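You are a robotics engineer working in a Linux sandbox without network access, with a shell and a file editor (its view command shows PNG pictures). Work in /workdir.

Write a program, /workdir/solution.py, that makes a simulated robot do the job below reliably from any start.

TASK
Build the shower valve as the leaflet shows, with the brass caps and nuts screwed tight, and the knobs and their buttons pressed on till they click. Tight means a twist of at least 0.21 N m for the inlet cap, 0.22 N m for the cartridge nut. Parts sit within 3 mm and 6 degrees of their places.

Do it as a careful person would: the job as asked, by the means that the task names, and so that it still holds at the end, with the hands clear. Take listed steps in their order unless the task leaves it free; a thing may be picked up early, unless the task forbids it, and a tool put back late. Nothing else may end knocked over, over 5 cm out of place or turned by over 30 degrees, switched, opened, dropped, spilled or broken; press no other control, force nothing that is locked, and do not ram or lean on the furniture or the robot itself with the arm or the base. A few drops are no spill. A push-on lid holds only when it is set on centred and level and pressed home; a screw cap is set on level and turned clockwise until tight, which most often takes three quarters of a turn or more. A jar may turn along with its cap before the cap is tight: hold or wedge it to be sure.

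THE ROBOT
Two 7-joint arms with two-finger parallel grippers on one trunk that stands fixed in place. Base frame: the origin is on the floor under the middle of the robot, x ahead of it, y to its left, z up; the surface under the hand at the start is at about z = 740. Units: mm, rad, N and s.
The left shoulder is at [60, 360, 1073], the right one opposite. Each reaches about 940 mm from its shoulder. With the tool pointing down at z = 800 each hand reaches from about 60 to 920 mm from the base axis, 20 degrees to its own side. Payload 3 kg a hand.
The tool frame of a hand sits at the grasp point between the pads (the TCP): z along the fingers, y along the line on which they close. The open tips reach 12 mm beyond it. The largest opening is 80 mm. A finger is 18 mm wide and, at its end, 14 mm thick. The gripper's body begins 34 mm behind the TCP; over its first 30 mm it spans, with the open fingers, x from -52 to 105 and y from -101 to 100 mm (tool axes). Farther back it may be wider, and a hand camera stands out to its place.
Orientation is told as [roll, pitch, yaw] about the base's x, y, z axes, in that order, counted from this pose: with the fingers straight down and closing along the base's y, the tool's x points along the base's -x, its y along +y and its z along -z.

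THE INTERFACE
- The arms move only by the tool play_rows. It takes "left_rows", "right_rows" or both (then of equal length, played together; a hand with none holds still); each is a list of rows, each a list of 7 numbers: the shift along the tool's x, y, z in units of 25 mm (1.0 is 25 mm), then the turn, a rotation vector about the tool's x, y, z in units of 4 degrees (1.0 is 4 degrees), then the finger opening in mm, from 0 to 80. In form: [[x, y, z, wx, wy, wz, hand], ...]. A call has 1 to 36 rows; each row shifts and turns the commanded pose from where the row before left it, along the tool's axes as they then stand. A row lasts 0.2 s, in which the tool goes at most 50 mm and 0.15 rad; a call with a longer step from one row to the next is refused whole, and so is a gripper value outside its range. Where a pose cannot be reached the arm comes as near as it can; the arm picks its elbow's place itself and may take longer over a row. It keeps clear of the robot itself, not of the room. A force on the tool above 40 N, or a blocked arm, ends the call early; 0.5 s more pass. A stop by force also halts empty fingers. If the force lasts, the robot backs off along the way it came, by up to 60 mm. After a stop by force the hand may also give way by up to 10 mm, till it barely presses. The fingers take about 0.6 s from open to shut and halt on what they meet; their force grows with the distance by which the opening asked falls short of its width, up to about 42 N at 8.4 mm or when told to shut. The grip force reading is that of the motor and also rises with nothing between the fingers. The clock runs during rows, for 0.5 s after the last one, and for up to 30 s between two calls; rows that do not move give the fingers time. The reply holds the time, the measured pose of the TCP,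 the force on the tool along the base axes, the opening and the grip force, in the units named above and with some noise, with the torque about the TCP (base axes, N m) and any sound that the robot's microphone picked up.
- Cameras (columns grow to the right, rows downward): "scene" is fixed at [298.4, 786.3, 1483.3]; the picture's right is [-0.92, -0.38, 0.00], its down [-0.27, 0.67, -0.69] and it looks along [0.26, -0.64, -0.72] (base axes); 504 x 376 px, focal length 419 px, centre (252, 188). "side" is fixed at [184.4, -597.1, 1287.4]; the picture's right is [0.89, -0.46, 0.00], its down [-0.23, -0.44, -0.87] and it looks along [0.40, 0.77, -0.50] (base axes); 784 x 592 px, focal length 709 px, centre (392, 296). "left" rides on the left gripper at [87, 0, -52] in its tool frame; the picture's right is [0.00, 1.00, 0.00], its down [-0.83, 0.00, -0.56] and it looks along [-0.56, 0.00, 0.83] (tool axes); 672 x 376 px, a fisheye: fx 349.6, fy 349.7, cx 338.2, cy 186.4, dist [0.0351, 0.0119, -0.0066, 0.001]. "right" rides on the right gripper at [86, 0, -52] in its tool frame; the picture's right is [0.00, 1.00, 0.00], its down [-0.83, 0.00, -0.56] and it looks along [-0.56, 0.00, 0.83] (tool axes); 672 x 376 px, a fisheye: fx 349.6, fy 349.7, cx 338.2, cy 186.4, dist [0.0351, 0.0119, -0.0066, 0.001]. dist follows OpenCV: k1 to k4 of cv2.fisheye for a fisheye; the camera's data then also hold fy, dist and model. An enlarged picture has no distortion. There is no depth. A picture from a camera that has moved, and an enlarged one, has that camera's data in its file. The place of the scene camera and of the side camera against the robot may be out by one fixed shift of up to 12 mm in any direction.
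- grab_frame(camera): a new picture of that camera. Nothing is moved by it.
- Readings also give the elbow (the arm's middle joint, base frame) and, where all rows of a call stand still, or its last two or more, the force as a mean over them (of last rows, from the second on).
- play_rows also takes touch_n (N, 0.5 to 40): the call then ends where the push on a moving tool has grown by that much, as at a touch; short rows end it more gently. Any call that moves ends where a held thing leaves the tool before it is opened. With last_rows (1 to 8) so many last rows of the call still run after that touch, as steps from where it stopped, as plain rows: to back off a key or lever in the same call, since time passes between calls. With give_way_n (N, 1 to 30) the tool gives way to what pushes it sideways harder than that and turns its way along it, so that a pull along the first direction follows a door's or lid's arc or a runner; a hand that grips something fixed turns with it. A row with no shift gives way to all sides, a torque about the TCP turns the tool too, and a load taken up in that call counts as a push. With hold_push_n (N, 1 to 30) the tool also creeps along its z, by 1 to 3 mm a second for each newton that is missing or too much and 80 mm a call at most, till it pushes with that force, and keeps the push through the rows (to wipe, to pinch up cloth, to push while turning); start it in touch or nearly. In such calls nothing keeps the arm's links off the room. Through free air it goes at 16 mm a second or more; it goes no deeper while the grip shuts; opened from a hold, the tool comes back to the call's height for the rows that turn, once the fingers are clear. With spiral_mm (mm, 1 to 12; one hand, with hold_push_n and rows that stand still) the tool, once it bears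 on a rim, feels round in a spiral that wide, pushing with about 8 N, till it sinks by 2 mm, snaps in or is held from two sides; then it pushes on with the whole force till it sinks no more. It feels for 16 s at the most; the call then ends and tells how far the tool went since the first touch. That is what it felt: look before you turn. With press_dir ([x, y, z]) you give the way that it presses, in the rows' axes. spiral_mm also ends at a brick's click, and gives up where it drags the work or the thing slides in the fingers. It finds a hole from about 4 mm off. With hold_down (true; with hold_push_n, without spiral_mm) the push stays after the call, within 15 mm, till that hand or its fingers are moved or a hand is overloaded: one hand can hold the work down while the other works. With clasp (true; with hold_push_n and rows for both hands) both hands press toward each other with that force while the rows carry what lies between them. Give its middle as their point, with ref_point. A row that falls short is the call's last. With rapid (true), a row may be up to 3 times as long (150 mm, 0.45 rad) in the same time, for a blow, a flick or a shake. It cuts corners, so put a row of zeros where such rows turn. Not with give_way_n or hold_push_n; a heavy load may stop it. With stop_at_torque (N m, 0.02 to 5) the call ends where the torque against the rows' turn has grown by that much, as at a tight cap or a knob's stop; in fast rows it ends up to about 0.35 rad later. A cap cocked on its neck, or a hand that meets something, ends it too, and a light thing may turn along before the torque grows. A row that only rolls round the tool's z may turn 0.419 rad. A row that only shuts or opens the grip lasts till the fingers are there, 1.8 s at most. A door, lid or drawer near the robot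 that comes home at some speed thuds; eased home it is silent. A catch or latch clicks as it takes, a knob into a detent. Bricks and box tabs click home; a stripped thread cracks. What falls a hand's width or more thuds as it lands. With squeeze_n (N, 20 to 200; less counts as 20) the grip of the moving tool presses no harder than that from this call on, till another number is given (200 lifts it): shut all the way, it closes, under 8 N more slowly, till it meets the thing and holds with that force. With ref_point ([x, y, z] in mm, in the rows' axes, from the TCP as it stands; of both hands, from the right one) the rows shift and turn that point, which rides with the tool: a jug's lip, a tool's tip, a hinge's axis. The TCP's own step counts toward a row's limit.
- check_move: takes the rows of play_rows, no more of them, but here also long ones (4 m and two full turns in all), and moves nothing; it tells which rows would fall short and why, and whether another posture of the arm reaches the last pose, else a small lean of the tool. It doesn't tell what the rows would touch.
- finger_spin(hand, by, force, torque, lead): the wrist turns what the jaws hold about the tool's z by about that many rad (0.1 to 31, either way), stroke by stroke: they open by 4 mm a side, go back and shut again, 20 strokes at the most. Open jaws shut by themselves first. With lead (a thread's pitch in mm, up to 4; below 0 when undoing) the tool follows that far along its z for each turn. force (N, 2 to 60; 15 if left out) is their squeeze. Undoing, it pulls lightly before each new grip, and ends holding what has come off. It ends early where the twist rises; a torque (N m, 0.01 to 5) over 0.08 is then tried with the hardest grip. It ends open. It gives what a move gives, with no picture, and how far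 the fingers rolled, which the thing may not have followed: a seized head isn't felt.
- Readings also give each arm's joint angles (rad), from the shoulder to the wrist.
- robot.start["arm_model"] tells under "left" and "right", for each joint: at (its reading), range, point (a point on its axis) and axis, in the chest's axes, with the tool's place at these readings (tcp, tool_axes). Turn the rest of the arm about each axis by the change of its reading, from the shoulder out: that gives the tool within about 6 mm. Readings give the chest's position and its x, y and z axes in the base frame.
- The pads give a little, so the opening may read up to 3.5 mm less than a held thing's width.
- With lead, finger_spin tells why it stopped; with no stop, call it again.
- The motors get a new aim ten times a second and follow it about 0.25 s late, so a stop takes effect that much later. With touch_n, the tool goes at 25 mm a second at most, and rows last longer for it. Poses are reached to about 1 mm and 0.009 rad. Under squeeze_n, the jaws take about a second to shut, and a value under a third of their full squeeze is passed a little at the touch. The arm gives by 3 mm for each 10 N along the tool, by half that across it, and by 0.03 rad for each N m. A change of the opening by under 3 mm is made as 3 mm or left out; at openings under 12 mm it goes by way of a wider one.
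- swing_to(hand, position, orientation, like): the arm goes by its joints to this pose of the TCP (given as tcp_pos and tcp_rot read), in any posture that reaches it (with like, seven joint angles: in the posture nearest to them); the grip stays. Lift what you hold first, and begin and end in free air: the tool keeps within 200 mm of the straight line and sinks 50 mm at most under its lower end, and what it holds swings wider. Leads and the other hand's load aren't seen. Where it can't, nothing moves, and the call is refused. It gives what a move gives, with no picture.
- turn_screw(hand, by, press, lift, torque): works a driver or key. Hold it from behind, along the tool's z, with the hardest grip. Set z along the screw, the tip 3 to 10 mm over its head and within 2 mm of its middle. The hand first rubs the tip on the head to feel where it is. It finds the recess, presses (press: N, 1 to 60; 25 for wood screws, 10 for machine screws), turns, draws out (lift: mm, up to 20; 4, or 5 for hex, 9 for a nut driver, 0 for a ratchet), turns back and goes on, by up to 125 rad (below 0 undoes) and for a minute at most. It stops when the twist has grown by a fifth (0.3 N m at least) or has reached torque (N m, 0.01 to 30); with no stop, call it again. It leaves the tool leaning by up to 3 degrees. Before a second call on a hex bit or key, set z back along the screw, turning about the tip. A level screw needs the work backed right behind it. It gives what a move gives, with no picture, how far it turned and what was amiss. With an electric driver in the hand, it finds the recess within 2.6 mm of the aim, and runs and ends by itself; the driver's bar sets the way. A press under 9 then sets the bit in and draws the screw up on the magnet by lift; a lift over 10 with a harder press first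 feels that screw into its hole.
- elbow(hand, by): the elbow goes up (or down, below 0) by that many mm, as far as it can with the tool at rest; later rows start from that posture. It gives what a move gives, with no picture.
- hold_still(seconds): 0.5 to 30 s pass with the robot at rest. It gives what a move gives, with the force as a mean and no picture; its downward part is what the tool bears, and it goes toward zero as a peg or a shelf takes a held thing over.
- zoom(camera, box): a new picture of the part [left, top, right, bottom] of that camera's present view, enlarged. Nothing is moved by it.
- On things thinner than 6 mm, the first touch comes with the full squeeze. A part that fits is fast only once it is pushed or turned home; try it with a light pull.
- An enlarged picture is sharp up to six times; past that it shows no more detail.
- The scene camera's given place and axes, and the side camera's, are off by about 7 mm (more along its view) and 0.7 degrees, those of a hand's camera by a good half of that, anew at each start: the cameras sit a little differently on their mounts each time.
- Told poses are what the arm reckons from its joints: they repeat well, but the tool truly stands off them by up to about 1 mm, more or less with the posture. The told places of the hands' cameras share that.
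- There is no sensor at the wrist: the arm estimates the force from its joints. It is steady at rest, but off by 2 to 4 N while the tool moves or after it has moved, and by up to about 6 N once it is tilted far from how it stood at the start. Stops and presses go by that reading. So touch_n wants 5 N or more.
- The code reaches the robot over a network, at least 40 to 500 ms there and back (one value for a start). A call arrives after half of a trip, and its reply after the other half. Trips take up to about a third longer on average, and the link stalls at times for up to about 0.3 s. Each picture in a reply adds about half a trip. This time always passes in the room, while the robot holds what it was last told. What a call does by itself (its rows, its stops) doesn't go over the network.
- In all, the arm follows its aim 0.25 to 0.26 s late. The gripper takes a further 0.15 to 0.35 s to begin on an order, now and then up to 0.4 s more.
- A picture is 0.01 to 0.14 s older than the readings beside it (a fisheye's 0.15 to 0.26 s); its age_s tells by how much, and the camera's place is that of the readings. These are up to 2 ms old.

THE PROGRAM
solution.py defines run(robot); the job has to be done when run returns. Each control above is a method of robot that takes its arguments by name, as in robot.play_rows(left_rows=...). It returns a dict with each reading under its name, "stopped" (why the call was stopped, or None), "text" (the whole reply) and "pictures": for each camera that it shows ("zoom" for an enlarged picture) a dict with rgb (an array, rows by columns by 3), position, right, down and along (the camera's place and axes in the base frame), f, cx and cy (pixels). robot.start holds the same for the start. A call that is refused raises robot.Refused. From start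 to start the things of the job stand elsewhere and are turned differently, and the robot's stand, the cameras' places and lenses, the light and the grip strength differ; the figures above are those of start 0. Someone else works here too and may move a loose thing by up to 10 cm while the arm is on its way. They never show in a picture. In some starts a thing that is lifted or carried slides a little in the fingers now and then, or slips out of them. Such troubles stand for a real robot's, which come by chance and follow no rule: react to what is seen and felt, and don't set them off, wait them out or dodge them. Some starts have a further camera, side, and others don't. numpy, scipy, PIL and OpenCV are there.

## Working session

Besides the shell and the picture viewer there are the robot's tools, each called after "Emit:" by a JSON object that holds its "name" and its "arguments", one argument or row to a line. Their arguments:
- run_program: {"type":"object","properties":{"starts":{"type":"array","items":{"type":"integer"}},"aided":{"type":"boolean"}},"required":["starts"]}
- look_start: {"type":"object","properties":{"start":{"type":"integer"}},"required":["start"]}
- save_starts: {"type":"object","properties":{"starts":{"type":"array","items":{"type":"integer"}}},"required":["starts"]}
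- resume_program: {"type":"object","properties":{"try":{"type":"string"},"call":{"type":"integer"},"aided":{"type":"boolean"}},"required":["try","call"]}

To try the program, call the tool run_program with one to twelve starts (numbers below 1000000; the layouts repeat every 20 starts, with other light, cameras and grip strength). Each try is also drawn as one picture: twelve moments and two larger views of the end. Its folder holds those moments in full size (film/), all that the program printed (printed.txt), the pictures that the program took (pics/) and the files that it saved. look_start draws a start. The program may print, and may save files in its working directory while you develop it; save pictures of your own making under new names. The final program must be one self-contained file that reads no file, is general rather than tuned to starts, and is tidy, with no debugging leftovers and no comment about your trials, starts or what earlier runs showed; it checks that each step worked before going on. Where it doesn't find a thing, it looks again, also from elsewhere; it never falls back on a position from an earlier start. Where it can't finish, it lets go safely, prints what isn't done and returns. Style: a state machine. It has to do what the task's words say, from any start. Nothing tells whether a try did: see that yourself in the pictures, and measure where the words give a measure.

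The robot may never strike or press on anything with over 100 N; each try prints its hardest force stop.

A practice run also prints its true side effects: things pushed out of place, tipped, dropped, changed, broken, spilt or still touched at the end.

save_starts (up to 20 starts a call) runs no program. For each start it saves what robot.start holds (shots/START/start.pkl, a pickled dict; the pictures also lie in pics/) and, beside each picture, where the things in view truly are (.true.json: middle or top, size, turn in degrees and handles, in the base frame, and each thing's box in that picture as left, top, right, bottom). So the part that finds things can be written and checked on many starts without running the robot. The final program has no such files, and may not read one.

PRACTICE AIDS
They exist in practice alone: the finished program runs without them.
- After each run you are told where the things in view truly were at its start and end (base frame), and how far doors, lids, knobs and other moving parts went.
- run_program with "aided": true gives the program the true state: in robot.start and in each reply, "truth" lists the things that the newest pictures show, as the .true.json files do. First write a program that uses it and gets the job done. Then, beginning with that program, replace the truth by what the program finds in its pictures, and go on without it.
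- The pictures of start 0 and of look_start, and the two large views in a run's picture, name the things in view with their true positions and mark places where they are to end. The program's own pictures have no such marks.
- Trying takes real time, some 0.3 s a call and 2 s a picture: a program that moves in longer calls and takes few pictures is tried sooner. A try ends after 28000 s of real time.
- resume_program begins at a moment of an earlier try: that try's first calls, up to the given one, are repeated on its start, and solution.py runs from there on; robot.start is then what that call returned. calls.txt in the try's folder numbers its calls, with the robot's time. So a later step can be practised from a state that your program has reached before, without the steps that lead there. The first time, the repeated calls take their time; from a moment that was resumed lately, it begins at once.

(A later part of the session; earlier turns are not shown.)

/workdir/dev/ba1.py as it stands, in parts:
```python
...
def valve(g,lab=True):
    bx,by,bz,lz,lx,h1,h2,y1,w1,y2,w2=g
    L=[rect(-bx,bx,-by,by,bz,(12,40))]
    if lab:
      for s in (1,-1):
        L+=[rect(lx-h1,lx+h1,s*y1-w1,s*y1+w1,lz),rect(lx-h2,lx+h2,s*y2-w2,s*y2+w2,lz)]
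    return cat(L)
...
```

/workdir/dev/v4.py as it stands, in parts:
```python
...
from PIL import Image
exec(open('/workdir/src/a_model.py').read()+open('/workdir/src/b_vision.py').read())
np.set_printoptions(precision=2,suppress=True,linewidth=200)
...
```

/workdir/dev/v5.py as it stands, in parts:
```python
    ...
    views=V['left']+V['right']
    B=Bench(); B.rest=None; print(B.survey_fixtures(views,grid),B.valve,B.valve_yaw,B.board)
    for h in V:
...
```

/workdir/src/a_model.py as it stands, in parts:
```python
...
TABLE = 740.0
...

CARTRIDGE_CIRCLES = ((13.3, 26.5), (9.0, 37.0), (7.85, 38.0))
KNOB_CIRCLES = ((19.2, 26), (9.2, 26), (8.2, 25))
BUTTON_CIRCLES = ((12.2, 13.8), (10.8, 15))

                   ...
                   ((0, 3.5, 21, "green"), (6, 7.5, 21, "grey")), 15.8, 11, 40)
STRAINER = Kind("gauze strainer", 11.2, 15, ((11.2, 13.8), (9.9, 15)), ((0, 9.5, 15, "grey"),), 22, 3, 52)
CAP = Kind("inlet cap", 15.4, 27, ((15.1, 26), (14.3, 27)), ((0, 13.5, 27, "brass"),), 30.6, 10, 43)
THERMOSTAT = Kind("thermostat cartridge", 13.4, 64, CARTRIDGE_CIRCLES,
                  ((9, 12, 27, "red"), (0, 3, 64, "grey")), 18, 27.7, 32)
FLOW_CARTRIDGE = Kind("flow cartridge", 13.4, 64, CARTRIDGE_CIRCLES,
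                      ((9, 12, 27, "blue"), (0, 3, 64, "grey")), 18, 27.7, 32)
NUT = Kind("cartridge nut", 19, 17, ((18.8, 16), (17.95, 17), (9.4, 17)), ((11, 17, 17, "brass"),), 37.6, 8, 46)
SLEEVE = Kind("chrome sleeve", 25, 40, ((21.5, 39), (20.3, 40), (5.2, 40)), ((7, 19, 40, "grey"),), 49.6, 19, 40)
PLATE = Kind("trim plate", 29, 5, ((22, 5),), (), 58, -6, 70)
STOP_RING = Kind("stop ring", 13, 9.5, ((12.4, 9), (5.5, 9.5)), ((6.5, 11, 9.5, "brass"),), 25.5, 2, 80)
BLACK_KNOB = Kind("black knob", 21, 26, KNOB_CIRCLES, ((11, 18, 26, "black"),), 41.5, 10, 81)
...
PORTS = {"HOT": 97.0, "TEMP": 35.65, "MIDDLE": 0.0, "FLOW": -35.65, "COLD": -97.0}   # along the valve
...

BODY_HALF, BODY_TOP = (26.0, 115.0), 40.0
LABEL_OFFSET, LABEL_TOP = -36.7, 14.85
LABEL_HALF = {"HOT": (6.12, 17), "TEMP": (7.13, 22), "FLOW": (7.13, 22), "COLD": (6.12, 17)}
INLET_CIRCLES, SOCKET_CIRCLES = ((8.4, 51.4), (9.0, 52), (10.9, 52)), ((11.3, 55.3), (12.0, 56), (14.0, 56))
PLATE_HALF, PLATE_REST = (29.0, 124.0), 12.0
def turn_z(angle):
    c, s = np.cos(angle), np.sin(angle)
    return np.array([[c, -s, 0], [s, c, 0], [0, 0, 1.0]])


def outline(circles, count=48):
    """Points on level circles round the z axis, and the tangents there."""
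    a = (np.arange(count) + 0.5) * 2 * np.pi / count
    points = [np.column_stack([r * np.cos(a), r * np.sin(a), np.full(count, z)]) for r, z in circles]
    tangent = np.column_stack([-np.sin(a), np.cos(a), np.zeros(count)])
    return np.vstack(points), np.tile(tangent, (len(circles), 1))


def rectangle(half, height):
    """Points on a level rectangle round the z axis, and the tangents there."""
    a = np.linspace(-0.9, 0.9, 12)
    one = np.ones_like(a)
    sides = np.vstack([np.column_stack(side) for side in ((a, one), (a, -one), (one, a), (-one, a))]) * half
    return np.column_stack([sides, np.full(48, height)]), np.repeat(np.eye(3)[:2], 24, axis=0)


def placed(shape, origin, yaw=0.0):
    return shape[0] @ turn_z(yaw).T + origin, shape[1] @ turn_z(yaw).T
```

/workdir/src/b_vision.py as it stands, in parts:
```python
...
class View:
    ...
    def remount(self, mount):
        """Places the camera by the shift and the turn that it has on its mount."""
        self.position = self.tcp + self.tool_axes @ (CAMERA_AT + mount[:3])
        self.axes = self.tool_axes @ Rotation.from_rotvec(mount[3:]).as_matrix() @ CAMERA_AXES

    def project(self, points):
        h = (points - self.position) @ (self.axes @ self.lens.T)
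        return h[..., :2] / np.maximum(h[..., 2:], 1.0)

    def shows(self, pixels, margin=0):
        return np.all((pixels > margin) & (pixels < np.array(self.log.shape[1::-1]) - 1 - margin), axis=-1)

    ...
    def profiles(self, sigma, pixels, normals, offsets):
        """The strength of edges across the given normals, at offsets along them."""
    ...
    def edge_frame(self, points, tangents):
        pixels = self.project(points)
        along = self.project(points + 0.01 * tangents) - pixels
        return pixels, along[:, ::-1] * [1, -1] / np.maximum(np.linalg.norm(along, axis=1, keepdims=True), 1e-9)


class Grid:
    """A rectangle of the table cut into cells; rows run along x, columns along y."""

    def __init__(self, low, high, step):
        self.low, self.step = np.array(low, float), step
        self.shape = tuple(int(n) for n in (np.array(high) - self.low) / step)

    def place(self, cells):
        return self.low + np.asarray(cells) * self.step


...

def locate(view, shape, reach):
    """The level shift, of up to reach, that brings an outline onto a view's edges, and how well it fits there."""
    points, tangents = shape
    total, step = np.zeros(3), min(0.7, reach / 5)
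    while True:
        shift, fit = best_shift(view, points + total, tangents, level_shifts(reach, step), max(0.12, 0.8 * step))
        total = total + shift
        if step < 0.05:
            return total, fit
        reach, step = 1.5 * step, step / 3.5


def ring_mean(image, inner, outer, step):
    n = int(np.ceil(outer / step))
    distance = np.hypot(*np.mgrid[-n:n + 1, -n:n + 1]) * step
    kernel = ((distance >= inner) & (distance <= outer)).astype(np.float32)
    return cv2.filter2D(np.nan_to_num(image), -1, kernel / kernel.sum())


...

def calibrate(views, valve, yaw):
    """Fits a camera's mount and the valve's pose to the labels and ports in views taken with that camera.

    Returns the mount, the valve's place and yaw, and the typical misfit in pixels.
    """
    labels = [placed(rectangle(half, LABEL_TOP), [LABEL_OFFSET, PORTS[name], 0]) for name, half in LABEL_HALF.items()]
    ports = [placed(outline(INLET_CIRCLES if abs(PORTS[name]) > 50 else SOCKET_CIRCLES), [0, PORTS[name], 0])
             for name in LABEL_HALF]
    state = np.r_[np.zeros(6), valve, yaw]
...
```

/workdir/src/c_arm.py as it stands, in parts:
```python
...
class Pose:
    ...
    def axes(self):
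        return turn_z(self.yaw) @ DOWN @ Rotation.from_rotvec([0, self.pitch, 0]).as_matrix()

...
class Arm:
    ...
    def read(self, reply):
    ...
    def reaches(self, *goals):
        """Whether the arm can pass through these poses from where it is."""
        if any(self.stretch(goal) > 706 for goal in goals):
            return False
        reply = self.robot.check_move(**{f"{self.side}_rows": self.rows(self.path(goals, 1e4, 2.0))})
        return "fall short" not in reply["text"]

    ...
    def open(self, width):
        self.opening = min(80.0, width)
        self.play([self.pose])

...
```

```bash
cd /workdir && python3 - <<'EOF'
import re
s=open('src/a_model.py').read()
s=s.replace("CARTRIDGE_CIRCLES = ((13.3, 26.5), (9.0, 37.0), (7.85, 38.0))","CARTRIDGE_CIRCLES = ((13.3, 26.8), (8.9, 37), (7.87, 38))")
s=s.replace("BUTTON_CIRCLES = ((12.2, 13.8), (10.8, 15))","BUTTON_CIRCLES = ((11.85, 13.2), (10.25, 15))")
s=s.replace("((11.2, 13.8), (9.9, 15))","((10.68, 13.5), (9.17, 15))")
s=s.replace("((15.1, 26), (14.3, 27))","((14.3, 27),)")
s=s.replace("((18.8, 16), (17.95, 17), (9.4, 17))","((17.9, 17), (9.4, 17))")
s=s.replace("((21.5, 39), (20.3, 40), (5.2, 40))","((21.7, 38.6), (20.3, 40), (5.2, 40))")
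s=s.replace("((12.4, 9), (5.5, 9.5))","((12.25, 9.5), (6.08, 9.5), (4.83, 8.3))")
s=s.replace("18, 27.7, 32","18, 29.5, 32")
s=s.replace("BODY_HALF, BODY_TOP = (26.0, 115.0), 40.0","BODY_HALF, BODY_TOP = (26.0, 115.0), 39.5").replace("-36.7, 14.85","-36.7, 14.35")
s=s.replace("((8.4, 51.4), (9.0, 52), (10.9, 52)), ((11.3, 55.3), (12.0, 56), (14.0, 56))","((8.4, 50.8), (9.6, 52), (11.2, 52)), ((11.35, 54.8), (12.55, 56), (14.15, 56))")
s=s.replace('''def rectangle(half, height):
    """Points on a level rectangle round the z axis, and the tangents there."""
    a = np.linspace(-0.9, 0.9, 12)
    one = np.ones_like(a)
    sides = np.vstack([np.column_stack(side) for side in ((a, one), (a, -one), (one, a), (-one, a))]) * half
    return np.column_stack([sides, np.full(48, height)]), np.repeat(np.eye(3)[:2], 24, axis=0)
''','''def rectangle(half, height):
    """Points on a level rectangle round the z axis, and the tangents there."""
    xs, ys = (np.linspace(1.5 - h, h - 1.5, int(2 * np.sqrt(2 * h))) for h in half)
    points = [(x, side * half[1], height) for side in (1, -1) for x in xs]
    points += [(side * half[0], y, height) for side in (1, -1) for y in ys]
    return np.array(points), np.repeat(np.eye(3)[:2], [2 * len(xs), 2 * len(ys)], axis=0)
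''')
s+='''

def joined(shapes):
    return tuple(np.vstack(part) for part in zip(*shapes))


def valve_outline(open_ports):
    """The edges of the body, of the labels and of the ports that still lie open, in the valve's own axes."""
    labels = [placed(rectangle(half, LABEL_TOP), [LABEL_OFFSET, PORTS[name], 0]) for name, half in LABEL_HALF.items()]
    ports = [placed(outline(INLET_CIRCLES if name in ("HOT", "COLD") else SOCKET_CIRCLES, 24), [0, PORTS[name], 0])
             for name in open_ports]
    return joined([rectangle(BODY_HALF, BODY_TOP)] + labels + ports)
'''
open('src/a_model.py','w').write(s)

s=open('src/b_vision.py').read()
s=s[:s.index('def calibrate(')]
s=s.replace('''def ring_mean(''','''def fit_edges(state, arrange, reaches, restrain=lambda state: []):
    """Adjusts a state till the (view, outline) pairs that arrange makes of it lie on the edges of these views.

    Each round looks for edges within the next of the reaches. Returns the state and the share of points on an edge.
    """
    def misfits(trial):
        across = [np.sum((view.project(shape[0]) - pixels) * normals, axis=1)[found] / scale
                  for (view, shape), (pixels, normals, found, scale) in zip(arrange(trial), edges)]
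        return np.concatenate(across + [restrain(trial)])

    for reach in reaches:
        edges = [view.nearest_edges(shape, reach) for view, shape in arrange(state)]
        count = sum(found.sum() for _, _, found, _ in edges)
        if count < 3 * len(state):
            return state, 0.0
        fit = least_squares(misfits, state, loss="cauchy", f_scale=reach / 5, x_scale="jac", max_nfev=20)
        state = fit.x
    shown = sum(view.shows(view.project(shape[0])).sum() for view, shape in arrange(state))
    return state, np.sum(np.abs(fit.fun[:count]) < 0.3) / shown


def ring_mean(''')
s=s.replace('''

class Grid:''','''
    def nearest_edges(self, shape, reach):
        """For each point of an outline the clearest edge near it: pixels, normals, which were found, and the scale."""
        pixels, normals = self.edge_frame(*shape)
        scale = self.scale(shape[0].mean(axis=0))
        span = max(2.0, reach * scale)
        offsets = np.arange(-span - 0.5, span + 0.6, 0.5)
        strength = self.profiles(1.0, pixels, normals, offsets)
        before, at, after = strength[:, :-2], strength[:, 1:-1], strength[:, 2:]
        worth = ((at > before) & (at >= after) & (at > 0.05)) * np.sqrt(at) * np.exp(-(offsets[1:-1] / span) ** 2)
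        best = np.arange(len(pixels)), worth.argmax(axis=1)
        bend = np.minimum((before - 2 * at + after)[best], -1e-6)
        offset = offsets[1:-1][best[1]] + 0.25 * (before - after)[best] / bend
        return pixels + offset[:, None] * normals, normals, (worth[best] > 0) & self.shows(pixels, span + 2), scale


class Grid:''')
s+='''def valve_edges(view, valve, yaw, open_ports):
    """Which points of the valve's outline a view shows; the body hides the labels from behind."""
    shape = valve_outline(open_ports)
    points = placed(shape, valve, yaw)[0]
    rays = (view.position - points) @ turn_z(yaw)
    past_body = shape[0][:, 0] + rays[:, 0] / rays[:, 2] * (BODY_TOP - LABEL_TOP) < -BODY_HALF[0] - 1
    shown = view.shows(view.project(points), 5) & (past_body | (shape[0][:, 2] > LABEL_TOP))
    return shape[0][shown], shape[1][shown]


def calibrate(views, valve, yaw):
    """Fits a camera's mount and the pose of the bare valve to views taken with that camera.

    Returns the mount, the valve's place and yaw, and the share of the valve's outline that lies on edges.
    """
    def arrange(trial):
        for view in views:
            view.remount(trial[:6])
        return [(view, placed(shape, [*trial[6:8], TABLE], trial[8])) for view, shape in shapes]

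    def restrain(trial):
        return np.r_[trial[:3] / 10, trial[3:6] * 60]

    def misfits(trial):
        errors = [(view.project(shape[0][::20]) - pixels).ravel() / view.scale(shape[0][0])
                  for (view, shape), pixels in zip(arrange(trial), matches)]
        return np.concatenate(errors + [restrain(trial)])

    state = np.r_[np.zeros(6), valve[:2], yaw]
    for reach in (16, 5):
        shapes = [(view, valve_edges(view, [*state[6:8], TABLE], state[8], LABEL_HALF)) for view in views]
        shapes = [(view, shape) for view, shape in shapes if len(shape[0]) > 120]
        matches = [view.project(shape[0][::20] + locate(view, shape, reach, 0.3)[0]) for view, shape in arrange(state)]
        state = least_squares(misfits, state, loss="soft_l1", f_scale=0.5, x_scale="jac").x
    state, share = fit_edges(state, arrange, (2.0, 1.2, 0.7, 0.5), restrain)
    return state[:6], np.array([*state[6:8], TABLE]), state[8], share
'''
s=s.replace("def locate(view, shape, reach):","def locate(view, shape, reach, fineness=0.1):").replace("if step < 0.05:","if step < fineness:")
open('src/b_vision.py','w').write(s)
EOF
sed -i 's/B=Bench(); B.rest=None;/B=Bench(); B.rest=None;/' dev/v5.py && python3 dev/v5.py
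```

```text
[[ 0.    1.    0.  ]
 [-0.83  0.   -0.56]
 [-0.56  0.    0.83]]
True [626.48  93.85 740.  ] 0.02272329270939838 (array([899.7 ,  19.11]), array([1.  , 0.09]), np.float32(234.0))
left [-8.14  1.16  3.55] [-3.26 -2.61  3.21] [630.68 100.91 740.  ] 1.1696421592702309 0.5320767195767195 1.174628496170044
right [1.74 2.6  2.21] [-2.93 -0.6  -2.61] [630.11 100.05 740.  ] 2.24829697412967 0.5396530359355638 1.2062947750091553
[]
[('trim pla', np.float64(1.0)), ('stop rin', np.float64(0.4)), ('chrome s', np.float64(0.6)), ('check va', np.float64(0.6)), ('gauze st', np.float64(0.6)), ('inlet ca', np.float64(0.6)), ('chrome k', 99), ('chrome s', np.float64(0.0)), ('blue kno', 99), ('cartridg', np.float64(0.0)), ('check va', np.float64(0.6)), ('cartridg', np.float64(0.3)), ('red knob', np.float64(1.4)), ('black kn', np.float64(1.0)), ('inlet ca', np.float64(0.4)), ('gauze st', np.float64(0.8)), ('flow car', np.float64(0.6)), ('thermost', np.float64(0.2))]
True [426.  47. 740.] -0.0 (array([664.25,  36.94]), array([ 1.  , -0.02]), np.float32(246.0))
left [ 1.5  -0.43 -1.18] [ 2.08  3.23 -3.43] [430.39  50.46 740.  ] -1.1604415618001263 0.5278125 0.9843392372131348
right [-0.43  0.56 -3.22] [ 2.33  0.44 -1.34] [429.81  49.7  740.  ] 0.7162898780637353 0.5440710209258085 0.9071927070617676
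[]
[('trim pla', np.float64(0.6)), ('stop rin', np.float64(1.7)), ('check va', np.float64(0.6)), ('inlet ca', np.float64(0.8)), ('cartridg', np.float64(2.0)), ('check va', np.float64(1.1)), ('blue kno', 99), ('inlet ca', np.float64(1.1)), ('chrome k', 99), ('gauze st', np.float64(0.3)), ('cartridg', np.float64(1.0)), ('gauze st', np.float64(0.3)), ('red knob', np.float64(0.6)), ('thermost', np.float64(1.6)), ('chrome s', np.float64(1.0)), ('chrome s', np.float64(1.3)), ('black kn', np.float64(0.6)), ('flow car', np.float64(0.9))]
True [476.  94. 740.] -0.0 (array([739.38, 120.54]), array([1.  , 0.02]), np.float32(273.0))
left [ 1.7  -4.    1.02] [ 5.55 -0.37  4.82] [479.84 100.08 740.  ] -2.740157417915984 0.5227898439889874 1.0364539623260498
right [-4.68  2.32  2.22] [1.49 9.48 5.47] [479.17 100.05 740.  ] 1.4799508816193838 0.4934315924383211 1.0679042339324951
[]
[('trim pla', np.float64(2.0)), ('check va', np.float64(1.2)), ('cartridg', np.float64(0.4)), ('cartridg', np.float64(1.3)), ('stop rin', np.float64(0.8)), ('chrome s', np.float64(2.6)), ('check va', np.float64(1.5)), ('gauze st', np.float64(3.0)), ('chrome k', 99), ('inlet ca', np.float64(1.1)), ('black kn', np.float64(1.3)), ('red knob', np.float64(1.2)), ('gauze st', np.float64(3.9)), ('inlet ca', np.float64(1.2)), ('chrome s', np.float64(1.0)), ('thermost', np.float64(2.6)), ('blue kno', 99), ('flow car', np.float64(0.8))]
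```

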